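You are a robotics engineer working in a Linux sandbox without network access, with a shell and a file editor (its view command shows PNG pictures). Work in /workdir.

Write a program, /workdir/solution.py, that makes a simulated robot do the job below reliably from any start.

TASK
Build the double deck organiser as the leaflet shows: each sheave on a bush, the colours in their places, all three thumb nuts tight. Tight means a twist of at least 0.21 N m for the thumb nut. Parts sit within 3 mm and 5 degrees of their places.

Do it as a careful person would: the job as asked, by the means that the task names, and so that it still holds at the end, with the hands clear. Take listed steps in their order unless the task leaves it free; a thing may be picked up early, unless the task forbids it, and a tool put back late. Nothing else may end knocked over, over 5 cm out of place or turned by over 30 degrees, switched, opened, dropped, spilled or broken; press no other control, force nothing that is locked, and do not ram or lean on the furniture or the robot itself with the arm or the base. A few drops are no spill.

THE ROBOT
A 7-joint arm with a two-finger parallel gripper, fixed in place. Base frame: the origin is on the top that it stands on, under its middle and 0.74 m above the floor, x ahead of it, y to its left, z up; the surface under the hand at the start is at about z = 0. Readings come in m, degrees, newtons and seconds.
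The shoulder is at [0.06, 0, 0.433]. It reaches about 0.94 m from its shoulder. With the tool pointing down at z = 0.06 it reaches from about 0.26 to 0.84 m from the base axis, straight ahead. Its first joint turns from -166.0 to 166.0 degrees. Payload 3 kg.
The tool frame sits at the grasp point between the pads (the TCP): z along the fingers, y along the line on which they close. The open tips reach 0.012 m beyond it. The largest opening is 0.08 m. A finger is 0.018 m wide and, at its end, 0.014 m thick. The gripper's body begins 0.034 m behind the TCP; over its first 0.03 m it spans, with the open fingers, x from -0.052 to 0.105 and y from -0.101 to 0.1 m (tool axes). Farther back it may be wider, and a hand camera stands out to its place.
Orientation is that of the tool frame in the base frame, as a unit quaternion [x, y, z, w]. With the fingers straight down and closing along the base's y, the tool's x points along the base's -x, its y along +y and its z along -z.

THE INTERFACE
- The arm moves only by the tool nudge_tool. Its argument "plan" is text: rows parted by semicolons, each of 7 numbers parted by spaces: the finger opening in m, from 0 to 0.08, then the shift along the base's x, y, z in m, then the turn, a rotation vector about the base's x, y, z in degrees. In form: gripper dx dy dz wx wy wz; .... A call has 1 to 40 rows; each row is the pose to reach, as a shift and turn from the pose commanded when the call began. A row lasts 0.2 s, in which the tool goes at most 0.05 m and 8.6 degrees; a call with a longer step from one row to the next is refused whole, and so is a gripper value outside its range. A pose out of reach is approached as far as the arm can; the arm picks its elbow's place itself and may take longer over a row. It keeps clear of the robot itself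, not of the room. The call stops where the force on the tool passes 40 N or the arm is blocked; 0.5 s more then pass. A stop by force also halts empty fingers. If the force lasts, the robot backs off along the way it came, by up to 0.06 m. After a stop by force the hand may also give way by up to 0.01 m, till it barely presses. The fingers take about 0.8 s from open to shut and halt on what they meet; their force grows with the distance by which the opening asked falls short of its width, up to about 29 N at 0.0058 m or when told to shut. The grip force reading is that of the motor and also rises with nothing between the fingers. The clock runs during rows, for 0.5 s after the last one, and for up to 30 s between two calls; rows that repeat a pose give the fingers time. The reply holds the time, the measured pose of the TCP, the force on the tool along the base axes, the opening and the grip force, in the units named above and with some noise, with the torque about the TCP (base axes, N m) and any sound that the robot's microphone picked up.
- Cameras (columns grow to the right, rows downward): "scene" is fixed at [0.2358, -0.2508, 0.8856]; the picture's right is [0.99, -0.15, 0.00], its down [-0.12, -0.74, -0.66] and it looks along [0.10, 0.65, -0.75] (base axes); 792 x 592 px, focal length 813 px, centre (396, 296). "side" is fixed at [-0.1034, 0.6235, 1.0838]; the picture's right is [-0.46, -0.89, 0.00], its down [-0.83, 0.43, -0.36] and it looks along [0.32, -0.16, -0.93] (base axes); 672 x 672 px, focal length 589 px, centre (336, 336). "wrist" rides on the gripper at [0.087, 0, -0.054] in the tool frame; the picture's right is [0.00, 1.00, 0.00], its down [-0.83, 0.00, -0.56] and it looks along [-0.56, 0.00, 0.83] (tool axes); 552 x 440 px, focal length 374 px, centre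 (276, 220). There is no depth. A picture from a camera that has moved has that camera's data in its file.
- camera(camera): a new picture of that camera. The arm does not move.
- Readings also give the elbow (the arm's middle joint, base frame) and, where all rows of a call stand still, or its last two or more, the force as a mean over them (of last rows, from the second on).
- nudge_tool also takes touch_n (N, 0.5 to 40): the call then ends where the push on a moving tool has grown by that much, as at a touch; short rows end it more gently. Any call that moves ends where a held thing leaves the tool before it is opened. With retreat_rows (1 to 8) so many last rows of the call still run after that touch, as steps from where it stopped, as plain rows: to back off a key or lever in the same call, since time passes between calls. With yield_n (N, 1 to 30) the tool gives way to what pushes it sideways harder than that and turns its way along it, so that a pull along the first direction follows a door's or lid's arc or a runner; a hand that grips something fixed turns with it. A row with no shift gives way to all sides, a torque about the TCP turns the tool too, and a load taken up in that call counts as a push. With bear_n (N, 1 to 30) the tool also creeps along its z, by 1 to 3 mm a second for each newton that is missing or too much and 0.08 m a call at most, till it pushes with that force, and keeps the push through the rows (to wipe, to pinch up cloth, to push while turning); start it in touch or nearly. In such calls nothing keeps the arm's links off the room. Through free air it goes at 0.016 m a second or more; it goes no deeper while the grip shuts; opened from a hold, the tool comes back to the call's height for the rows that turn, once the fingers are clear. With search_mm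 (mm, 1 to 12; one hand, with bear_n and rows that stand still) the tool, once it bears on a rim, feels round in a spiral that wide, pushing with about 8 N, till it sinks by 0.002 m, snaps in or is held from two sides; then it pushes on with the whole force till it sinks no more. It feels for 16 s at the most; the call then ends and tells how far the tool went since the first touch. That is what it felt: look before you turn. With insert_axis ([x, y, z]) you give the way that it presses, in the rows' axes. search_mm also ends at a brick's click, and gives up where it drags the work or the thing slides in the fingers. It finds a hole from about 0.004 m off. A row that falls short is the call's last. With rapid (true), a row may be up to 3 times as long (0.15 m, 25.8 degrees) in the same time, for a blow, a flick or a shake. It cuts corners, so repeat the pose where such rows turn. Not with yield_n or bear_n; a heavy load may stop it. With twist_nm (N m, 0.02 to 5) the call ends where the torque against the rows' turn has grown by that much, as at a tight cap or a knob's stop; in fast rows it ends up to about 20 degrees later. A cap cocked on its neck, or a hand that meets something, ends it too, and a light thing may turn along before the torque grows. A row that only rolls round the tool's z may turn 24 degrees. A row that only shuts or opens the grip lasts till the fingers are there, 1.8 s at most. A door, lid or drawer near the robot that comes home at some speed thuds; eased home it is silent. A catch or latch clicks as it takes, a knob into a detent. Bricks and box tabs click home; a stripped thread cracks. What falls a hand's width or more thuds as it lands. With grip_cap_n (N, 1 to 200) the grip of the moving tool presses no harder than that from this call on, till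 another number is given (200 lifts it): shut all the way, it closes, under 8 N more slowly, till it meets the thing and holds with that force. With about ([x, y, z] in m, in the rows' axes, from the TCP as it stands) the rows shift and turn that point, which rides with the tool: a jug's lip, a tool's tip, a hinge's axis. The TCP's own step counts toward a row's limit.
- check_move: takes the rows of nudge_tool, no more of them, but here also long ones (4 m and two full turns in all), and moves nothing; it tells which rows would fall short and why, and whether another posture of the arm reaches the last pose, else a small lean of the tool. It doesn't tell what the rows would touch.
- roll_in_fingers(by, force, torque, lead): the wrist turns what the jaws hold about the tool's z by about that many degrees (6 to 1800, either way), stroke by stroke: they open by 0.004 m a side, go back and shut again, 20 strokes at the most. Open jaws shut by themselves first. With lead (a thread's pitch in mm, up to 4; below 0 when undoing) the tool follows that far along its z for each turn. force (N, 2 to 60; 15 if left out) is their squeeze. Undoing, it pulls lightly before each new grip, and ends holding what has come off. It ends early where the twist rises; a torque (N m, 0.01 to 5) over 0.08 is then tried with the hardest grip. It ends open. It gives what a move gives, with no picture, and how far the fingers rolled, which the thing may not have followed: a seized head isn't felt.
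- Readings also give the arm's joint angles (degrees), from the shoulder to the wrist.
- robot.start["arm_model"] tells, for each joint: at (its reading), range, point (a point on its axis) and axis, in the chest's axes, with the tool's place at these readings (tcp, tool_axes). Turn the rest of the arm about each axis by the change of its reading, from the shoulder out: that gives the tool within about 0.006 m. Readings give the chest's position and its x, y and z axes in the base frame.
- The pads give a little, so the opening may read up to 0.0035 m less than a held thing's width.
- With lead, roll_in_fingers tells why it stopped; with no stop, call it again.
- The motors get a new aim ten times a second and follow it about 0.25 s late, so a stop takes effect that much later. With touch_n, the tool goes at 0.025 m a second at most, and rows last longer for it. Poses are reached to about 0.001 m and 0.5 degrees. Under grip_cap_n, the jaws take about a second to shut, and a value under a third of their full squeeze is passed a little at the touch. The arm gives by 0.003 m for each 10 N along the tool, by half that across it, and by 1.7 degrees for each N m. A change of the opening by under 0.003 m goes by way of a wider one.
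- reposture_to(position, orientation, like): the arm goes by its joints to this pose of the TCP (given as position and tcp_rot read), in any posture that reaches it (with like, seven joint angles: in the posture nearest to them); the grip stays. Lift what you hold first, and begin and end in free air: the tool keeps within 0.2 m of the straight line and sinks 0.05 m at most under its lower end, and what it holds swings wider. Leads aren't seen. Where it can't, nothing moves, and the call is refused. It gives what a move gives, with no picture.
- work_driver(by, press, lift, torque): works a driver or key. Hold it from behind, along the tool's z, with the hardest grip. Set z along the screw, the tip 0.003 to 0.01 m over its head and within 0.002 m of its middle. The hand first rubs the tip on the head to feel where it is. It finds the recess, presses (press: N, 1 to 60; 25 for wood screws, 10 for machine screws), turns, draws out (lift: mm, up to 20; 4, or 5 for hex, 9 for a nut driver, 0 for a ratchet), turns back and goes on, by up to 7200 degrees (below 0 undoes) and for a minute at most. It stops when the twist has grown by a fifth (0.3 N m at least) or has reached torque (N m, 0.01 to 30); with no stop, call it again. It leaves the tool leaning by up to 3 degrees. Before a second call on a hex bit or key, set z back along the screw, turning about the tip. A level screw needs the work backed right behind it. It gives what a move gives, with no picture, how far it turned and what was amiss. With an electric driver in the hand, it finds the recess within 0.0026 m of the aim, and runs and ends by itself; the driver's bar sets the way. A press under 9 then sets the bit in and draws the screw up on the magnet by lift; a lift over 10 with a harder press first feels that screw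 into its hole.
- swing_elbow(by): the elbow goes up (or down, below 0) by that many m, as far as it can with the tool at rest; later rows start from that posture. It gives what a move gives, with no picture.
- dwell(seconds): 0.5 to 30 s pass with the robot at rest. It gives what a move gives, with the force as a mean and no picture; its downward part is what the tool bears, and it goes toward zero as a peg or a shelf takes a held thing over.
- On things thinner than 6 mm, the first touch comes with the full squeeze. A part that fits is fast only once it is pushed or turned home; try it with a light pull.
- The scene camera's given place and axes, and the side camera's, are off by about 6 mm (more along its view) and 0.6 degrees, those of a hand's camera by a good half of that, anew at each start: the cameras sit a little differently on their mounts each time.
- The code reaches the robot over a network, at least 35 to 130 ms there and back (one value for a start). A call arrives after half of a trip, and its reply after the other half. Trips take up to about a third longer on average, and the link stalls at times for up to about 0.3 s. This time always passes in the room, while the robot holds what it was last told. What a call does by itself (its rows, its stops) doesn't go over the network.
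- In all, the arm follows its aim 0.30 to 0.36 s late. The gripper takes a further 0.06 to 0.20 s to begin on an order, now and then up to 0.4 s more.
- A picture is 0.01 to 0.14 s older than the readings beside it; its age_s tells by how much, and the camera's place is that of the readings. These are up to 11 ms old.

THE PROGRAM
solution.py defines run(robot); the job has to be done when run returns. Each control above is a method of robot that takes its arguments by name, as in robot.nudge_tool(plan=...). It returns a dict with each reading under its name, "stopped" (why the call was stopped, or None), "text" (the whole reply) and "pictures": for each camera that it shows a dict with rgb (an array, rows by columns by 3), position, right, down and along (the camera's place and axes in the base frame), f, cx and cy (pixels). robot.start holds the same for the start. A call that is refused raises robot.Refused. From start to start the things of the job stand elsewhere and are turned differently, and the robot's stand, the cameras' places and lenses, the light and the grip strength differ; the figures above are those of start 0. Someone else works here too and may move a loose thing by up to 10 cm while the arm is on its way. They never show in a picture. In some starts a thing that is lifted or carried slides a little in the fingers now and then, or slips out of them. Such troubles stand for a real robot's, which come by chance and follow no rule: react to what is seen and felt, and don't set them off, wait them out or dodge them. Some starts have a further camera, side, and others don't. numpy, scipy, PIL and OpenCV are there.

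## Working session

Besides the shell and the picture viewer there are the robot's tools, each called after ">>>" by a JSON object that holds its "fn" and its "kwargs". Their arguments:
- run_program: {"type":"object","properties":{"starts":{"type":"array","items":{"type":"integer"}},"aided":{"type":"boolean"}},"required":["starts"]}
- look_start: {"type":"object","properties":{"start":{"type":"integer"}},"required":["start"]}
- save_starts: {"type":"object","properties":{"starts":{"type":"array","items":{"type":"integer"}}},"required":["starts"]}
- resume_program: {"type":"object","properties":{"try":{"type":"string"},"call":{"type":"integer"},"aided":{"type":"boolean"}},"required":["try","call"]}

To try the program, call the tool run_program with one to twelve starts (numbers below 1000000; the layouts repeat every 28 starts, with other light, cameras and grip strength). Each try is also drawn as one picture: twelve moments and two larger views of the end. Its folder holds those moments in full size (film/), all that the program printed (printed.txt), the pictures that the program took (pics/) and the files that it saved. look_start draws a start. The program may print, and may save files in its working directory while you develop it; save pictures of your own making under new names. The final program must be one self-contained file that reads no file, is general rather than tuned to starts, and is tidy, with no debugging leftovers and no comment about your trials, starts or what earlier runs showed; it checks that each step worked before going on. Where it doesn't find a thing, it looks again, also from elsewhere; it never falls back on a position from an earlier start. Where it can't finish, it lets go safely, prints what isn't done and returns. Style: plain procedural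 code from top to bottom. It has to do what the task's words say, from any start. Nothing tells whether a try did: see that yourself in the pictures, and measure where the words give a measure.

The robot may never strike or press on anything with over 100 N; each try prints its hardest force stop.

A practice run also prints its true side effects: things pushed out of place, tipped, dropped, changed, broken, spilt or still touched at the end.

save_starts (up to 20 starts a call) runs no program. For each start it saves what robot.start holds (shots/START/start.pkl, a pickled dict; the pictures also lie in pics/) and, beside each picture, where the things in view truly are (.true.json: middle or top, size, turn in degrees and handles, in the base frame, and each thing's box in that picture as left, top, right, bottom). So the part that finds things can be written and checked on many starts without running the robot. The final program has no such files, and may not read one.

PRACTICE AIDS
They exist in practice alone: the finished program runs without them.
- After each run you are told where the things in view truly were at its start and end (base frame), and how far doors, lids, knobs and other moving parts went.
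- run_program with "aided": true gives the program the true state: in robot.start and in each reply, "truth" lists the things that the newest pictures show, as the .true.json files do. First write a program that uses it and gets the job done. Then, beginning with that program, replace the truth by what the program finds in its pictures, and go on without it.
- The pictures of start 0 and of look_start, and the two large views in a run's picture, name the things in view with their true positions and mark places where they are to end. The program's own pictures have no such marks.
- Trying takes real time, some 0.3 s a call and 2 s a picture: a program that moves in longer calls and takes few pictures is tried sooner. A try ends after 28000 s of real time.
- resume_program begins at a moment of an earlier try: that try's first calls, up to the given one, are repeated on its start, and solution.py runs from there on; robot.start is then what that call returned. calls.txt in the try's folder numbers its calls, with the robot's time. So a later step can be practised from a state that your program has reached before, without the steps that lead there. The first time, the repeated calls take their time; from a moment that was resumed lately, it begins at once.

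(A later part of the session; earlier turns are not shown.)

```bash
cd /workdir && cat src/d_cal.py src/e_parts.py
```

```text
# ---------------------------------------------------------------- camera mount and base

def match_features(views):
    """Features seen in two views each, as (view, view, pixels, pixels)."""
    sift = cv2.SIFT_create(900, contrastThreshold=0.02, enable_precise_upscale=True)
    found = []
    for view in views:
        points, looks = sift.detectAndCompute(cv2.cvtColor(view["rgb"], cv2.COLOR_RGB2GRAY),
                                              view["free"].astype(np.uint8))
        if len(points) > 10:
            found.append((view, np.array([point.pt for point in points]), looks))
    matches = []
    for n, (first, pixels1, looks1) in enumerate(found):
        for second, pixels2, looks2 in found[:n]:
            pairs = [(a.queryIdx, a.trainIdx) for a, b in cv2.BFMatcher().knnMatch(looks1, looks2, k=2)
                     if a.distance < 0.7 * b.distance]
            if len(pairs) > 5:
                i, j = np.array(pairs).T
                miss, points = cross_rays([(first, second, pixels1[i], pixels2[j])])
                good = (abs(miss) < 25) & (points[:, 2] > -0.05) & (points[:, 2] < 0.33)
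                matches.append((first, second, pixels1[i[good]], pixels2[j[good]]))
    return matches


def cross_rays(matches):
    """For each match: by how many pixels its two rays miss each other, and where they meet."""
    misses, points = [], []
    for first, second, pixels1, pixels2 in matches:
        a, b, baseline = rays(first, pixels1), rays(second, pixels2), second["eye"] - first["eye"]
        normal = np.cross(a, b)
        sine = np.linalg.norm(normal, axis=1) + 1e-9
        reach_a, reach_b = ((np.cross(baseline, ray) * normal).sum(axis=1) / sine ** 2 for ray in (b, a))
        misses.append(normal @ baseline / sine / np.hypot(reach_a, reach_b) * first["f"])
        points.append(first["eye"] + a * reach_a[:, None])
    return np.concatenate(misses), np.concatenate(points)


def on_base(base, points):
    return np.asarray(points) @ turn_z(base[2]).T + [base[0], base[1], 0.0]


def bed_outline(view, base):
    """Points of the bed's outline as this view sees it, and the same a little farther out."""
    eye = (view["eye"] - [base[0], base[1], 0.0]) @ turn_z(base[2])
    points, outward = [], []
    for axis, count in ((0, 10), (1, 24)):
        for sign in (-1, 1):
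            side = np.zeros((count, 3))
            side[:, axis] = sign * BED[axis]
            side[:, 1 - axis] = np.linspace(-1, 1, count) * (BED[1 - axis] - 0.004)
            side[:, 2] = BED_EDGE[0] if sign * eye[axis] > BED[axis] else BED_EDGE[1]
            points.append(side)
            outward.append(side + sign * 0.001 * np.eye(3)[axis])
    return on_base(base, np.concatenate(points)), on_base(base, np.concatenate(outward))


def edge_normals(view, points, outward):
    """Pixels of points on level edges, and the unit normals of those edges in the picture."""
    pixels = project(view, points)
    along = project(view, points + np.cross(UP, outward - points)) - pixels
    normals = along[:, ::-1] * [1, -1] / np.linalg.norm(along, axis=1)[:, None]
    return pixels, normals * np.sign(((project(view, outward) - pixels) * normals).sum(axis=1))[:, None]


def steepest(rises, steps):
    """Where each row of rises peaks, to a fraction of a step, and how high."""
    at = rises[:, 1:-1].argmax(axis=1) + 1
    before, peak, after = (rises[np.arange(len(at)), at + n] for n in (-1, 0, 1))
    fraction = np.clip(0.5 * (before - after) / np.minimum(before - 2 * peak + after, -1e-6), -1, 1)
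    return steps[at] + fraction * (steps[1] - steps[0]), peak


def find_bed_edges(view, base, reach):
    """Where the dark bed gives way to wood, near to where its outline is expected."""
    pixels, normals = edge_normals(view, *bed_outline(view, base))
    steps = np.arange(-reach - 1.5, reach + 1.6, 0.5)
    lines = pixels[:, None] + steps[:, None] * normals[:, None]
    red = sample(view["rgb"][..., 0], lines)
    rises = (red[:, 4:] - red[:, :-4]) / (red[:, 4:] + red[:, :-4] + 200.0)
    offsets, strength = steepest(rises, steps[2:-2])
    good = (strength > 0.05) & (sample(view["free"], lines).min(axis=1) > 0.99)
    return good, pixels + offsets[:, None] * normals, normals


def calibrate(views, matches, base):
    """Fit the error of the camera's mount and the base's pose to all views together."""
    scale = np.array([0.005] * 3 + [0.01] * 3)

    def feature_misses(mount):
        for view in views:
            place_camera(view, mount)
        return np.r_[cross_rays(matches)[0], 0.3 * mount / scale]

    def all_misses(values):
        misses = [0.5 * feature_misses(values[:6])]
        for view, (good, pixels, normals) in zip(views, edges):
            expected = project(view, bed_outline(view, values[6:9])[0])
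            misses.append((((pixels - expected) * normals).sum(axis=1) - values[9])[good])
        return np.concatenate(misses)

    mount = np.zeros(6)
    for tolerance in (3.0, 1.0, 0.3):
        mount = least_squares(feature_misses, mount, loss="cauchy", f_scale=tolerance, x_scale=scale, ftol=1e-4).x
    feature_misses(mount)
    spots = np.array([spot_base(view, base, 0.16, base[2] + np.arange(-3, 3.1), 0.001) for view in views[-5:]])
    values = np.r_[mount, np.median(spots[spots[:, 0] > 0.6 * spots[:, 0].max(), 1:], axis=0), 0.0]
    for reach in (6.0, 3.0, 2.0):
        edges = [find_bed_edges(view, values[6:9], reach) for view in views]
        values = least_squares(all_misses, values, loss="cauchy", f_scale=reach / 8, ftol=1e-5,
                               x_scale=np.r_[scale, 0.005, 0.005, 1.0, 1.0]).x
    misses = all_misses(values)[len(feature_misses(values[:6])):]
    return values[:6], values[6:9], np.count_nonzero(abs(misses) < 0.7)


def face_label(views, base):
    """The base's pose with its x toward the end that bears the orange label."""
    vote = 0.0
    for view in views:
        ends = [from_above(view, level_grid(on_base(base, [x, 0, 0]), (0.005, 0.016), 0.001, WOOD[2], base[2]))
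                for x in (LABEL_X, -LABEL_X)]
        if all(seen.all() for _, seen in ends):
            first, second = (np.median(rgb[..., 0] - rgb[..., 2]) for rgb, _ in ends)
            vote += np.clip((first - second) / (abs(first) + abs(second) + 1.0), -0.1, 0.1)
    return base + [0.0, 0.0, 0.0 if vote > 0 else 180.0]


# ---------------------------------------------------------------- finding the parts

def new_part(name, at, axes, score):
    """A loose part. It is sure only while it is known to stand level and untouched."""
    return {"kind": name.split()[-1], "name": name, "at": at, "axes": axes, "score": float(score), "tries": 0, "sure": False}


def edge_field(views, grid):
    """Edges on a level grid, as doubled directions averaged over the views, and its colours."""
    cell = np.linalg.norm(grid[0, 1] - grid[0, 0])
    field, colour, count = np.zeros(grid.shape[:2], np.complex64), 0.0, 0.0
    for view in views:
        rgb, seen = from_above(view, grid)
        cells_per_pixel = (view["eye"][2] - grid[0, 0, 2]) / view["f"] / cell
        level = cv2.GaussianBlur(np.log(rgb + 25.0), (0, 0), 0.6 * max(cells_per_pixel, 1.0))
        dx, dy = (cv2.Sobel(level, -1, n, 1 - n, scale=max(cells_per_pixel, 1.0) / 8) for n in (1, 0))
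        xx, yy, xy = (np.einsum("ijk,ijk->ij", a, b) for a, b in ((dx, dx), (dy, dy), (dx, dy)))
        seen = cv2.erode(seen.astype(np.uint8), np.ones((5, 5)))
        field += seen * (xx - yy + 2j * xy) / (xx + yy + 0.004)
        colour, count = colour + rgb * seen[..., None], count + seen.astype(np.float32)
    count = np.maximum(count, 1.0)
    return field / count, colour / count[..., None]


def circle(radius, count=72):
    """Points and normals of a circle, as complex numbers."""
    normals = np.exp(2j * np.pi * np.arange(count) / count)
    return radius * normals, normals


def rectangle(half_length, half_width):
    along, across = np.linspace(-half_length, half_length, 48), np.linspace(-half_width, half_width, 24)
    points = np.r_[along + 1j * half_width, along - 1j * half_width, 1j * across + half_length, 1j * across - half_length]
    return points, np.r_[np.full(48, 1j), np.full(48, -1j), np.ones(24), -np.ones(24)]


def outline_score(field, cell, outline, yaw=0.0):
    """For each cell, how much of the outline, centred there, lies on edges that run its way."""
    turn = np.exp(1j * np.radians(yaw))
    points, normals = outline[0] * turn / cell, outline[1] * turn
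    reach = int(abs(points).max()) + 2
    kernel = np.zeros((2 * reach + 1,) * 2, np.complex64)
    for right, down in ((0, 0), (0, 1), (1, 0), (1, 1)):
        x, y = np.floor(points.real) + right, np.floor(points.imag) + down
        share = (1 - abs(points.real - x)) * (1 - abs(points.imag - y)) / len(points)
        np.add.at(kernel, (y.astype(int) + reach, x.astype(int) + reach), share * normals ** 2)
    return sum(cv2.filter2D(np.ascontiguousarray(part(field)), -1, np.ascontiguousarray(part(kernel)),
                            borderType=cv2.BORDER_CONSTANT) for part in (np.real, np.imag))


def peaks(score, spacing, least):
    """Rows and columns of the local maxima, best first."""
    rows, columns = np.nonzero((score == ndimage.maximum_filter(score, 2 * spacing + 1)) & (score > least))
    order = np.argsort(-score[rows, columns])
    return list(zip(rows[order], columns[order]))


def colour_at(colour, row, column, offsets):
    """Median colour at offsets, in cells, from a cell."""
    return np.median(sample(colour, np.dstack([column + offsets.real, row + offsets.imag]))[0], axis=0)


def sheave_colour(tone):
    """The name of a colour, given as a multiple of the table's."""
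    hue = cv2.cvtColor((tone / tone.max()).astype(np.float32)[None, None], cv2.COLOR_RGB2HSV)[0, 0, 0]
    name = min(HUES, key=lambda colour: abs(wrap(hue - HUES[colour])))
    if tone.max() > (1.15 if name == "green" else 1.5) * tone.min():
        return name
    return "white" if tone.mean() > 1.0 else "black"


def summit(score, grid, row, column):
    """Place of a peak, finer than the grid."""
    shift = np.zeros(2)
    if 0 < row < len(score) - 1 and 0 < column < len(score.T) - 1:
        lines = np.array([score[row, column - 1:column + 2], score[row - 1:row + 2, column]])
        shift = steepest(lines, np.arange(-1.0, 2.0))[0]
    return grid[row, column, :2] + shift * np.linalg.norm(grid[0, 1] - grid[0, 0])


def table_round(colour, row, column, offsets, reference):
    """The table's colour round a thing, and the share of its surroundings that is table."""
    ring = sample(colour, np.dstack([column + offsets.real, row + offsets.imag]))[0]
    alike = (np.linalg.norm(tint(ring) - reference, axis=1) < 0.16) & (ring.min(axis=1) > 15)
    return (np.percentile(ring[alike], 70, axis=0) if alike.any() else np.ones(3)), alike.mean()


def find_rings(views, centre, half, cell, reference):
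    """Bushes, sheaves and nuts that lie flat on the table."""
    grid = level_grid(centre, half, cell, 0.0138)
    field, colour = edge_field(views, grid)
    found = []
    for kind, (radius, bore, height) in RINGS.items():
        rim, hole = (outline_score(field, cell, circle(r)).clip(0) for r in (radius - 0.0004, bore + 0.0002))
        score = np.sqrt(rim * hole)
        for row, column in peaks(score, int(radius / cell), 0.45):
            table, share = table_round(colour, row, column, circle((radius + 0.014) / cell)[0], reference)
            tone = (colour_at(colour, row, column, circle((radius + bore) / 2 / cell)[0]) + 1.0) / table
            brass = tone[1] > 1.28 * tone[2]
            if share > 0.3 and (kind == "sheave" or brass == (kind == "bush")):
                found.append(new_part(sheave_colour(tone) + " sheave" if kind == "sheave" else kind,
                                      np.r_[summit(score, grid, row, column), height / 2], np.eye(3), score[row, column]))
    return found


def plate_outline():
    holes = [(circle(PLATE_HOLE, 24)[0] + x, circle(PLATE_HOLE, 24)[1]) for x in STUDS]
    return tuple(np.concatenate(both) for both in zip(rectangle(*PLATE[:2]), *holes))


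def find_plates(views, centre, half, cell, reference, yaws=range(0, 180, 2)):
    """Plates that lie level, on the rack or on the table."""
    found = []
    for rest in (RACK_TOP, 0.0):
        grid = level_grid(centre, half, cell, rest + PLATE[2] - 0.0003)
        field, colour = edge_field(views, grid)
        scores = np.array([outline_score(field, cell, plate_outline(), yaw) for yaw in yaws])
        for row, column in peaks(scores.max(axis=0), int(0.02 / cell), 0.45):
            best = scores[:, row, column].argmax()
            turn = np.exp(1j * np.radians(yaws[best])) / cell
            table, share = table_round(colour, row, column, rectangle(0.11, 0.04)[0] * turn, reference)
            tone = np.mean(colour_at(colour, row, column, rectangle(0.085, 0.012)[0] * turn) / table)
            if share > 0.15:
                found.append(new_part("middle plate" if tone > 0.85 else "cover plate",
                                      np.r_[summit(scores[best], grid, row, column), rest + PLATE[2] / 2],
                                      turn_z(yaws[best]), scores[best, row, column]))
    return found


def overlap(first, second):
    if first["kind"] == "plate":
        first, second = second, first
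    offset = first["at"] - second["at"]
    if second["kind"] == "plate":
        return (abs(offset @ second["axes"])[:2] < (PLATE[0], PLATE[1] + 0.004)).all()
    return np.hypot(*offset[:2]) < 0.4 * (WIDTH[first["kind"]] + WIDTH[second["kind"]])


def sift_finds(job, found):
    """Keep the finds that lie on the open table; where two overlap, the clearer one."""
    kept = []
    for part in sorted(found, key=lambda p: -p["score"] - (p["kind"] == "plate")):
        from_base = abs((part["at"] - on_base(job["base"], [0, 0, 0])) @ turn_z(job["base"][2]))[:2]
        if (job["room"]["open"][cells(job["room"], part["at"])] and (from_base > WOOD[:2]).any()
                and (from_base < WORK_AREA).all() and not any(overlap(part, other) for other in kept)):
            kept.append(part)
    return kept
```

```bash
cd /workdir && cat src/f_room.py src/g_survey.py
```

```text
# ---------------------------------------------------------------- what stands in the way

def tint(rgb):
    """Colour without brightness."""
    level = np.log(np.asarray(rgb, np.float32) + 8.0)
    return np.stack([level[..., 1] - level[..., 0], level[..., 1] - level[..., 2]], axis=-1)


def table_tint(views, base):
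    """The tint of the table, taken from round the base."""
    grid = level_grid(base, (0.2, 0.08), 0.004, 0.0, base[2])
    beside = (abs((grid - on_base(base, [0, 0, 0])) @ turn_z(base[2])) > np.add(WOOD, 0.015)).any(axis=2)
    pictures = [from_above(view, grid) for view in views]
    return np.median(np.concatenate([tint(rgb[seen & beside]) for rgb, seen in pictures]), axis=0)


def long_patches(mask, pixels):
    _, patches, boxes, _ = cv2.connectedComponentsWithStats(mask)
    return mask * (np.hypot(boxes[:, cv2.CC_STAT_WIDTH], boxes[:, cv2.CC_STAT_HEIGHT]) > pixels)[patches]


def bare_table(view, reference):
    """Pixels that show bare table: smooth and of its tint, in light or shade."""
    rgb = cv2.GaussianBlur(view["rgb"].astype(np.float32), (0, 0), 1.2)
    level = np.log(rgb + 25.0)
    rough = np.sqrt(sum((cv2.Sobel(level, -1, n, 1 - n, scale=1 / 8) ** 2).sum(axis=2) for n in (0, 1)))
    smooth = (rough < 0.035) & view["free"]
    off = tint(rgb) - reference
    alike = smooth & (np.linalg.norm(off, axis=2) < 0.08)
    if alike.mean() < 0.03:
        return alike
    off -= np.median(off[alike], axis=0)
    shade = np.log(rgb[..., 1] + 8.0) - np.log(np.median(rgb[..., 1][alike]) + 8.0)
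    warm = 0.05 + 0.22 * (-shade).clip(0, 0.7)
    alike = smooth & (off[..., 0] > -warm) & (off[..., 0] < 0.08) & (abs(off[..., 1]) < 0.09) & (shade > -1.2)
    alike = cv2.morphologyEx((alike & (shade < 0.7)).astype(np.uint8), cv2.MORPH_OPEN, np.ones((5, 5)))
    return long_patches(alike, 70) > 0


def with_tape(view, table):
    """The bare table and the strips of tape on it."""
    rgb = cv2.GaussianBlur(view["rgb"].astype(np.float32), (0, 0), 1.2)
    hue = cv2.cvtColor(rgb / 255.0, cv2.COLOR_RGB2HSV)[..., 0]
    tape = long_patches(((redness(rgb) > 0.1) & (hue > 16) & (hue < 40)).astype(np.uint8), 100)
    gaps = cv2.morphologyEx(table.astype(np.uint8), cv2.MORPH_CLOSE, np.ones((21, 21)))
    return table | (cv2.dilate(tape, np.ones((11, 11))) & gaps > 0)


def table_votes(views, points):
    """How many views see bare table through each point, and how many can tell at all."""
    table, seen = np.zeros((2, *points.shape[:2]), np.float32)
    for view in views:
        pixels = project(view, points)
        visible = sample(view["telling"], pixels) > 0.99
        table += visible * sample(view["table"], pixels)
        seen += visible
    return table, seen


def discount(views, points):
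    """Pixels that show a known thing, the hull of these points, tell nothing of the table."""
    for view in views:
        ahead = points[(points - view["eye"]) @ view["axes"][:, 2] > 0.03]
        if len(ahead) > 2:
            hull = cv2.convexHull(project(view, ahead).round().astype(np.int32))
            cv2.fillConvexPoly(view["telling"], hull, 0)
            cv2.polylines(view["telling"], [hull], True, 0, 9)


def block(low, high, spacing):
    """Points on the faces of a box."""
    axes = [np.linspace(a, b, 2 + int((b - a) / spacing)) for a, b in zip(low, high)]
    points = np.stack(np.meshgrid(*axes), axis=-1).reshape(-1, 3)
    return points[(np.isclose(points, low) | np.isclose(points, high)).any(axis=1)]


def drum(radius, low, high, spacing):
    """Points on the side of a cylinder about z."""
    ring = circle(radius, int(2 * np.pi * radius / spacing) + 1)[0]
    return np.array([[p.real, p.imag, z] for z in np.linspace(low, high, 2 + int((high - low) / spacing)) for p in ring])


def body(part):
    """Points on a part's surface."""
    top = HEIGHT[part["kind"]] / 2
    if part["kind"] == "plate":
        points = block((-PLATE[0], -PLATE[1], -top), (PLATE[0], PLATE[1], top), 0.007)
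    elif part["kind"] == "nut":
        points = np.r_[drum(WIDTH["nut"] / 2, COLLAR[1] - top, top, 0.005), drum(COLLAR[0], -top, COLLAR[1] - top, 0.005)]
    else:
        points = drum(WIDTH[part["kind"]] / 2, -top, top, 0.005)
    return part["at"] + points @ part["axes"].T


def rack_under(plate):
    """Points round the stretch of the rack on which a plate lies."""
    return block((-0.072, -0.036, 0), (0.072, 0.036, RACK_TOP), 0.03) @ plate["axes"].T + plate["at"] * [1, 1, 0]


def find_boards(views, matches):
    """The leaning leaflets: printed planes, with axes along the foot, up the slope and off the face."""
    misses, points = cross_rays(matches)
    points = points[(abs(misses) < 0.7) & (points[:, 2] > 0.02)]
    chance = np.random.default_rng(0)
    boards = []
    while len(points) > 25 and len(boards) < 3:
        trios = points[chance.integers(len(points), size=(3000, 3))]
        normals = np.cross(trios[:, 1] - trios[:, 0], trios[:, 2] - trios[:, 0])
        normals /= np.linalg.norm(normals, axis=1)[:, None] + 1e-12
        offsets = points[None] - trios[:, :1]
        on = (abs(np.einsum("ijk,ik->ij", offsets, normals)) < 0.003) & (np.linalg.norm(offsets, axis=2) < 0.25)
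        on = on[(on.sum(axis=1) * (abs(abs(normals[:, 2]) - 0.5) < 0.25)).argmax()]
        if on.sum() < 25:
            break
        middle = np.median(points[on], axis=0)
        centroid = points[on].mean(axis=0)
        normal = np.linalg.svd(points[on] - centroid, full_matrices=False)[2][2]
        normal *= np.sign(normal[2])
        along = np.cross(UP, normal) / np.hypot(*normal[:2])
        slope = np.cross(normal, along)
        foot = centroid + along * ((middle - centroid) @ along) - slope * centroid[2] / slope[2]
        steps = np.arange(-0.6, 0.6001, 0.002)
        strip = foot + steps[:, None] * along + np.arange(0.02, 0.11, 0.005)[:, None, None] * slope
        table, seen = table_votes(views, strip)
        beside = steps[table.sum(axis=0) > 0.3 * seen.sum(axis=0) - 0.1]
        ends = beside[beside < 0].max(initial=-0.6) + 0.003, beside[beside > 0].min(initial=0.6) - 0.003
        board = {"foot": foot, "axes": np.column_stack([along, slope, normal]), "ends": ends}
        if 0.25 < normal[2] < 0.75 and ends[1] - ends[0] > 0.1:
            boards.append(board)
        local = (points - foot) @ board["axes"]
        points = points[~on & ~((abs(local[:, 2]) < 0.03) & (local[:, 0] > ends[0]) & (local[:, 0] < ends[1]))]
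    return boards


def find_walls(views, grid, bare):
    """Long straight edges of the table with wood beyond them, as (point, outward normal)."""
    wood = sum(seen * np.where(redness(rgb) > 0.15, 1.0, -1.0) for rgb, seen in (from_above(v, grid) for v in views)) > 0
    wide = cv2.morphologyEx(wood.astype(np.uint8), cv2.MORPH_OPEN, np.ones((25, 25)))
    rim = (wide > cv2.erode(wide, np.ones((3, 3)))) & (cv2.dilate(bare.astype(np.uint8), np.ones((9, 9))) > 0)
    points, table = grid[rim][:, :2], grid[bare][::20, :2]
    chance = np.random.default_rng(0)
    walls = []
    for _ in range(4):
        if len(points) < 80:
            break
        pairs = points[chance.integers(len(points), size=(300, 2))]
        pairs = pairs[np.linalg.norm(pairs[:, 0] - pairs[:, 1], axis=1) > 0.01]
        normals = (pairs[:, 1] - pairs[:, 0])[:, ::-1] * [1, -1]
        normals /= np.linalg.norm(normals, axis=1)[:, None]
        on = abs(np.einsum("ijk,ik->ij", points[None] - pairs[:, :1], normals)) < 0.003
        on = on[on.sum(axis=1).argmax()]
        point = points[on].mean(axis=0)
        normal = np.linalg.svd(points[on] - point, full_matrices=False)[2][-1]
        normal *= np.sign(normal @ point)
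        if on.sum() >= 80 and np.mean((table - point) @ normal > 0.01) < 0.01:
            walls.append((point, normal))
        points = points[~on]
    return walls


def board_heights(board, grid):
    """Height of a leaflet over each cell; -1 beside it."""
    offsets = grid - board["foot"]
    along, normal = offsets @ board["axes"][:, 0], board["axes"][:, 2]
    height = -(offsets @ normal) / normal[2]
    inside = (along > board["ends"][0]) & (along < board["ends"][1]) & (height > 0)
    return np.where(inside, np.minimum(height, BOARD_TOP), -1.0)


def map_room(views, matches, base, reference):
    """The table as a grid, with the leaflets, the robot's stand and the walls."""
    for view in views:
        view["table"], view["telling"] = with_tape(view, bare_table(view, reference)), view["free"].astype(np.uint8)
    grid = level_grid(base, 0.66, CELL, 0.0)
    fixed = np.full(grid.shape[:2], -1.0, np.float32)
    for board in find_boards(views, matches):
        fixed = np.maximum(fixed, board_heights(board, grid), dtype=np.float32)
        face = block((board["ends"][0], 0, -0.001), (board["ends"][1], BOARD_TOP / board["axes"][2, 1], 0), 0.04)
        discount(views, face @ board["axes"].T + board["foot"])
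    low, high = STAND
    fixed[((grid > low) & (grid < high))[..., :2].all(axis=2)] = high[2]
    fixed[np.linalg.norm((grid - SHOULDER)[..., :2], axis=2) < COLUMN] = SHOULDER[2]
    discount(views, block(np.subtract(low, (0.03, 0.03, 0.06)), np.add(high, (0.03, 0.03, 0.0)), 0.05))
    table, seen = table_votes(views, grid)
    beyond = np.full(fixed.shape, -1.0)
    for point, normal in find_walls(views, grid, table > 0.3 * seen):
        beyond = np.maximum(beyond, (grid[..., :2] - point) @ normal)
    return {"grid": grid, "fixed": fixed, "beyond": beyond, "open": (fixed < 0) & (beyond < 0),
            "bare": table > 0.3 * seen}


def map_other_things(room, views, base, parts):
    """Add whatever else stands on the table, as high as no view sees the table through it."""
    discount(views, on_base(base, block((-WOOD[0], -WOOD[1], 0), WOOD, 0.05)))
    discount(views, on_base(base, block((STUDS[2], -0.004, 0), (STUDS[0], 0.004, STUD_TOP), 0.05)))
    for part in parts:
        discount(views, body(part))
        if part["kind"] == "plate":
            discount(views, rack_under(part))
    table, seen = table_votes(views, room["grid"])
    covered = (table <= 0.3 * seen) & (seen > 1) & (cv2.erode(room["open"].astype(np.uint8), np.ones((11, 11))) > 0)
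    levels, tops = np.arange(0.004, 0.125, 0.004), []
    for feet in np.array_split(room["grid"][covered], 1 + np.count_nonzero(covered) // 20000):
        table, seen = table_votes(views, feet[:, None] + levels[:, None] * UP)
        tops.append(0.004 * np.cumprod((table <= 0.2 * seen) & (seen > 1), axis=1).sum(axis=1))
    things = np.full(covered.shape, -1.0, np.float32)
    things[covered] = np.concatenate(tops)
    things[long_patches((things > 0.032).astype(np.uint8), 22) == 0] = -1.0
    room["fixed"] = np.maximum(room["fixed"], cv2.dilate(things, disc(2)))
    room["fixed"][room["beyond"] > WALL_GAP] = 9.0
    room["rack"] = heights_of(room, [rack_under(part) for part in parts if part["at"][2] > RACK_TOP])


def disc(radius):
    return (np.hypot(*np.mgrid[-radius:radius + 1, -radius:radius + 1]) <= radius + 0.3).astype(np.uint8)


def cells(room, points):
    """Rows and columns of the room's grid under these points."""
    index = np.rint((points[..., :2] - room["grid"][0, 0, :2]) / CELL).astype(np.int32).clip(0, len(room["grid"]) - 1)
    return index[..., 1], index[..., 0]


def heights_of(room, solids):
    """How high these solids, each the hull of its points, stand over each cell; -1 beside them."""
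    heights = np.full(room["fixed"].shape, -1.0, np.float32)
    for points in sorted(solids, key=lambda p: p[:, 2].max()):
        cv2.fillConvexPoly(heights, cv2.convexHull(np.column_stack(cells(room, points)[::-1])), points[:, 2].max())
    return heights


def carve_rack(room, views, part):
    """The rack is a frame: leave out of it where the table shows and where a part reaches down."""
    rack = room["rack"] > 0
    if rack.any():
        table, _ = table_votes(views, room["grid"][rack][None] + np.array([0.003, 0.008])[:, None, None] * UP)
        rack[rack] = table.sum(axis=0) < 1.5
        low = body(part)[body(part)[:, 2] < RACK_TOP - 0.003]
        rack &= heights_of(room, [low] if len(low) else []) < 0
        room["rack"][cv2.morphologyEx(rack.astype(np.uint8), cv2.MORPH_OPEN, disc(2)) == 0] = -1.0


# ---------------------------------------------------------------- looking round

def viewpoint(target, height, yaw, tilt):
    """The pose at which the camera, at this height, has the target in mid-picture."""
    axes = tool_axes([0, 0, 0, yaw, 0, tilt])
    along = axes @ CAMERA_AXES[:, 2]
    eye = np.r_[target[:2], 0.0] + along * height / along[2]
    place = eye - axes @ CAMERA_IN_TOOL
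    return np.r_[place, yaw_within_range(yaw, place), 0.0, tilt]


def locate_base(job):
    """Rough place and line of the base, seen from close to the robot: (x, y, yaw)."""
    here = job["pose"]
    hints = [(0.0, *here[:2], 0.0)]
    for name, picture in job["robot"].start["pictures"].items():
        if name != "wrist":
            view = {"rgb": picture["rgb"], "f": picture["f"], "centre": np.array([picture["cx"], picture["cy"]]),
                    "eye": np.array(picture["position"]), "free": np.ones(picture["rgb"].shape[:2], bool),
                    "axes": np.column_stack([picture["right"], picture["down"], picture["along"]])}
            hints.append(spot_base(view, (0, 0), 0.8, range(0, 180, 9), 0.005))
    first = bearing(max(hints)[1:3])
    move(job, np.r_[here[:2], max(here[2], HIGH), here[3:]])
    move(job, np.r_[turn_z(bearing(here)) @ [NEAR, 0, HIGH], here[3:]])
    for swing in (0, 35, -35, 70, -70, 105, -105, 140, -140):
        angle = wrap(first + swing)
        pose = np.r_[turn_z(angle) @ [NEAR, 0, HIGH], angle, 0.0, 5.0]
        if objection(job, [pose]) or not move(job, pose):
            continue
        view = take_view(job)
        score, x, y, yaw = spot_base(view, turn_z(angle) @ [0.55, 0, 0], 0.42, range(0, 180, 6), 0.004)
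        if score > 0.5:
            return np.array(spot_base(view, (x, y), 0.16, yaw + np.arange(-5, 6), 0.001)[1:])
    return None


def survey(job, base, looks):
    """Take pictures round the base. A look is (along, across, height, yaw, tilt), with
    along, across and yaw counted away from the robot."""
    along = turn_z(base[2])[:, 0]
    across = np.cross(UP, along)
    along, across = (axis * np.copysign(1.0, axis[:2] @ base[:2]) for axis in (along, across))
    hand = np.cross(across, along)[2]
    views = []
    for a, b, height, yaw, tilt in looks:
        pose = viewpoint(np.r_[base[:2], 0.0] + a * along + b * across, height, bearing(across) + hand * yaw, tilt)
        if not objection(job, [pose]) and move(job, pose):
            views.append(take_view(job))
    return views
```

```bash
cd /workdir && cat src/g_tumble.py
```

```text
# ---------------------------------------------------------------- parts in any pose

def edge_model(kind, upper, whole):
    """Points and tangents of the edges that a part shows to an eye over its x, z quarter.
    The eye is on its upper or under side; unless whole, only the edges of that face count."""
    top = HEIGHT[kind] / 2 - CHAMFERS[kind]
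    flanks = np.zeros((0, 3))
    if kind == "plate":
        lines = [(*plate_outline(), top)]
    else:
        radius, bore, _ = RINGS[kind]
        near, far, face = top, -top, radius
        if kind == "nut":
            near, far, face = (top, COLLAR[1] - top, radius) if upper else (top - COLLAR[1], -top, COLLAR[0])
        lines = [(*circle(bore + 0.0002, 24 if whole else 72), top), (*circle(face - 0.0004, 18 if whole else 72), top)]
        if whole:
            rim, normals = circle(radius - 0.0004, 24)
            lines += [(rim, normals, near), (rim[normals.real > 0.1], normals[normals.real > 0.1], far)]
            sides = radius * np.exp(1j * np.radians((-90, 90, -30, 0, 30) if kind == "nut" else (-90, 90)))
            flanks = np.array([[side.real, side.imag, z] for side in sides for z in np.linspace(near, far, 6)[1:-1]])
    points = [np.column_stack([places.real, places.imag, np.full(len(places), z)]) for places, _, z in lines]
    tangents = [np.column_stack([-normals.imag, normals.real, np.zeros(len(normals))]) for _, normals, _ in lines]
    return np.float32([np.concatenate([*points, flanks]), np.concatenate([*tangents, np.tile(UP, (len(flanks), 1))])])


def frames(z, toward):
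    """Axes with these z's, and their x's as near to a direction as that allows."""
    y = np.cross(z, toward)
    y, z = (axis / (np.linalg.norm(axis, axis=-1, keepdims=True) + 1e-12) for axis in (y, z))
    return np.stack([np.cross(y, z), y, z], axis=-1)


def edge_match(view, kind, places, axes, whole):
    """For each pose of a part: how much of its edges lies on those of the picture, and how much is in it."""
    eye = view["eye"] - places
    upper = (eye * axes[..., 2]).sum(axis=1) > 0
    facing = frames(np.where(upper[:, None], axes[..., 2], -axes[..., 2]), axes[..., 0] if kind == "plate" else eye)
    to_camera = np.float32(facing.transpose(0, 2, 1) @ view["axes"])
    models = np.array([edge_model(kind, side, whole) for side in (False, True)])[upper.astype(int)]
    points, tangents = models[:, 0] @ to_camera - np.float32(eye @ view["axes"])[:, None], models[:, 1] @ to_camera
    flat = points[..., :2] / points[..., 2:].clip(1e-4)
    u, v = np.moveaxis(tangents[..., :2] - flat * tangents[..., 2:], -1, 0)
    length = np.hypot(u, v) + 1e-6
    pixels = np.float32(view["centre"]) + np.float32(view["f"]) * flat
    seen, field = sample(view["free"], pixels), sample(view["edges"], pixels)
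    if kind == "plate":  # seen edge on, it would fit any straight line
        seen = seen * (3 * (facing[..., 2] * eye).sum(axis=1) / np.linalg.norm(eye, axis=1) - 0.6).clip(0, 1)[:, None]
    along = (field[..., 0] * (v * v - u * u) - field[..., 1] * 2 * u * v) / length
    return (seen * along).sum(axis=1), (seen * length).sum(axis=1)


def pose_scores(views, kind, places, axes, whole=True):
    """For each pose of a part, how well these views bear it out: 1 at best."""
    scores = []
    for batch in np.array_split(np.arange(len(places)), 1 + len(places) // 4000):
        matched, seen = np.sum([edge_match(view, kind, places[batch], axes[batch], whole) for view in views], axis=0)
        scores.append(matched / seen.clip((110 if whole and kind == "plate" else 50) * min(len(views), 2)))
    return np.concatenate(scores)


def pin_down(views, part, reach):
    """The part where these views show it, at its height and within reach of where it was expected."""
    turns = np.arange(-4, 5) * 0.6 if part["kind"] == "plate" else np.zeros(1)
    for half, step, turns in ((reach, reach / 10, turns), (reach / 8, reach / 32, turns / 6)):
        spots = level_grid(part["at"], half, step, part["at"][2]).reshape(-1, 3)
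        places = np.tile(spots, (len(turns), 1))
        axes = np.repeat([turn_z(turn) @ part["axes"] for turn in turns], len(spots), axis=0)
        scores = pose_scores(views, part["kind"], places, axes, abs(part["axes"][2, 2]) < 0.9)
        part = dict(part, at=places[scores.argmax()], axes=axes[scores.argmax()], score=scores.max())
    return part


def without_long_edges(view, kind, target):
    """The view without the straight edges that are longer than a ring is wide."""
    reach = WIDTH[kind] * view["f"] / np.linalg.norm(view["eye"] - target)
    soft = cv2.GaussianBlur(view["edges"], (0, 0), 1.2)
    strength = np.linalg.norm(soft, axis=2)
    angle = np.arctan2(soft[..., 1], soft[..., 0]) / 2
    pixels = np.dstack(np.mgrid[:len(soft), :len(soft[0])][::-1])
    along = np.dstack([-np.sin(angle), np.cos(angle)])
    goes_on = [[(sample(soft, pixels + way * share * along) * soft).sum(axis=2) / (strength * (strength + 0.1) + 1e-6)
                for share in (0.5, 1.0)] for way in (reach, -reach)]
    return dict(view, edges=view["edges"] * (1 - np.min(goes_on, axis=1).max(axis=0).clip(0, 1))[..., None])


def roundness(views, kind, spots):
    """How much edges of all directions gather round each spot, in the views that show it."""
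    total, count = 0.0, 0.0
    for view in views:
        blur = 0.4 * WIDTH[kind] * view["f"] / np.linalg.norm(view["eye"] - spots.mean(axis=0))
        edges = view["edges"] * view["free"][..., None]
        mixed = (cv2.GaussianBlur(np.linalg.norm(edges, axis=2), (0, 0), blur)
                 - np.linalg.norm(cv2.GaussianBlur(edges, (0, 0), blur), axis=2))
        pixels = project(view, np.resize(spots, (len(spots) // 1000 + 1, 1000, 3)))
        seen = sample(view["free"], pixels) > 0.99
        total, count = total + seen * np.log(sample(mixed, pixels).clip(0.001)), count + seen
    return np.where(count > 1, total / count.clip(1), -9.0).ravel()[:len(spots)]


def rested(kind, places, axes):
    """The nearest poses in which a part rests on the bare table, on a face or on its rim."""
    on_rim = (abs(axes[:, 2, 2]) < 0.7) & (kind != "plate")
    heights = np.where(on_rim, WIDTH[kind], HEIGHT[kind]) / 2
    z = axes[..., 2] * np.where(on_rim[:, None], 1 - UP, UP)
    return np.column_stack([places[:, :2], heights]), frames(z, axes[..., 0])


def best_poses(views, kind, places, axes, keep, resting):
    """Improve the best of these poses by ever smaller random steps: (places, axes, scores)."""
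    chance = np.random.default_rng(0)
    soft = [dict(view, edges=cv2.GaussianBlur(view["edges"], (0, 0), 1.5)) for view in views]
    if resting:
        places, axes = rested(kind, places, axes)
    order = np.argsort(-pose_scores(soft, kind, places, axes))
    _, unlike = np.unique(np.column_stack([places / 0.01, 1.5 * axes[..., 2]])[order].round(), axis=0, return_index=True)
    places, axes = (values[order[np.sort(unlike)[:keep]]] for values in (places, axes))
    scale = (3, 1, 1, 1 / PLATE[1], 1 / PLATE[0], 1 / PLATE[0]) if kind == "plate" else (1, 1, 1, *[2 / WIDTH[kind]] * 3)
    for spread in 0.003 * 0.78 ** np.arange(14):
        steps = chance.normal(size=(len(places), 100, 6)) * (chance.random((len(places), 100, 6)) < 0.5) * scale * spread
        steps[:, 0] = 0.0
        places = (places[:, None] + steps[..., :3] @ axes.transpose(0, 2, 1)).reshape(-1, 3)
        axes = np.repeat(axes, 100, axis=0) @ Rotation.from_rotvec(steps[..., 3:].reshape(-1, 3)).as_matrix()
        if resting:
            places, axes = rested(kind, places, axes)
        scores = pose_scores(soft if spread > 0.0012 else views, kind, places, axes)
        best = scores.reshape(-1, 100).argmax(axis=1) + np.arange(0, len(scores), 100)
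        places, axes, scores = places[best], axes[best], scores[best]
    return places, axes, scores


def levelled(kind, axes):
    """The axes with a slight lean taken out, and z upward where both faces are alike."""
    z = axes[:, 2] * (1.0 if kind == "nut" else np.copysign(1.0, axes[2, 2]))
    slight = abs(z[2]) > np.cos(np.radians(1.5 if kind == "plate" else 7.0))
    return frames(z * UP if slight else z, axes[:, 0])


def scattered_poses(kind, spots, count, yaw, yaw_spread):
    """Random poses near these spots: (places, axes). A plate lies roughly along yaw."""
    chance = np.random.default_rng(1)
    places = spots[chance.integers(len(spots), size=count)] + chance.uniform(-0.002, 0.002, (count, 3))
    if kind == "plate":
        angles = chance.normal(size=(count, 3)) * (yaw_spread, 10, 40) + (yaw, 0, 0)
        angles[:, 1:] *= chance.random((count, 2)) ** (2, 1)
    else:
        angles = chance.uniform(0, 360, (count, 3)) * (1, 1, 0)
    return places, Rotation.from_euler("ZYX", angles, degrees=True).as_matrix()


def poses_on_holes(views, base, centre):
    """Poses that put two holes of a plate on holes in the pictures, or on studs: (places, axes)."""
    heights = np.arange(0.006, 0.095, 0.004)
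    grids = np.array([level_grid(centre, 0.26, 0.001, height) for height in heights])
    score = np.array([outline_score(edge_field(views, grid)[0], 0.001, circle(PLATE_HOLE)) for grid in grids])
    summits = score == ndimage.maximum_filter(score, (3, 9, 9))
    holes = np.r_[grids[summits][np.argsort(-score[summits])[:300]],
                  on_base(base, np.array([[stud, 0.0, height] for stud in STUDS for height in heights[7:]]))]
    ways = holes[None] - holes[:, None]
    apart = np.linalg.norm(ways, axis=2)
    middles, along = [], []
    for pitches in (1, 2):
        first, second = np.nonzero((abs(apart - pitches * STUDS[0]) < 0.003) & (abs(ways[..., 2]) < apart / 2))
        middles.append(holes[first] + (pitches - 1) / 2 * ways[first, second])
        along.append(ways[first, second])
    middles, along = np.concatenate(middles), np.concatenate(along)
    level = frames(np.cross(along, np.cross(UP, along)), along)
    axes = level[:, None] @ Rotation.from_rotvec(np.outer(np.arange(-56, 57, 8), [1, 0, 0]), degrees=True).as_matrix()
    return (middles[:, None] - PLATE[2] / 2 * axes[..., 2]).reshape(-1, 3), axes.reshape(-1, 3, 3)


def find_poses(views, name, places, axes):
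    """Parts of this name that the views show near these poses, the likeliest first."""
    kind = name.split()[-1]
    found = [new_part(name, place, levelled(kind, turn), score * (1.15 if resting else 1.0))
             for resting in (True, False)
             for place, turn, score in zip(*best_poses(views, kind, places, axes, 10 + len(places) // 4000, resting))]
    return sorted(found, key=lambda part: -part["score"])


def tone_of(views, part):
    """A part's colour, as a multiple of the table's."""
    if part["kind"] == "plate":
        points = block((-0.085, -0.011, 0.0), (0.085, 0.011, 0.0), 0.022)
    else:
        points = drum(np.mean(RINGS[part["kind"]][:2]), 0.0, 0.0, 0.002)
    points = part["at"] + points @ part["axes"].T
    tones = []
    for view in views:
        pixels = project(view, points[None])
        seen = sample(view["free"], pixels) > 0.99
        if seen.any() and view["table"].any():
            tones.append((sample(view["rgb"], pixels)[seen] + 1.0) / np.median(view["rgb"][view["table"]], axis=0))
    return np.median(np.concatenate(tones), axis=0) if tones else None


def has_its_colour(views, part):
    tone = tone_of(views, part)
    if tone is None:
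        return True
    red, green, blue = tone
    return {"bush": green > 1.5 * blue and red > green,
            "nut": 0.85 * blue < green < 1.4 * blue and 0.85 * green < red < 2.0 * green,
            "middle plate": green > 0.4 and red < 1.9 * blue,
            "cover plate": green < 0.55 and red < 2.5 * blue,
            "white sheave": sheave_colour(tone / 0.7) == "white",
            "black sheave": sheave_colour(tone) == "black"}.get(part["name"], sheave_colour(tone) in part["name"])
```

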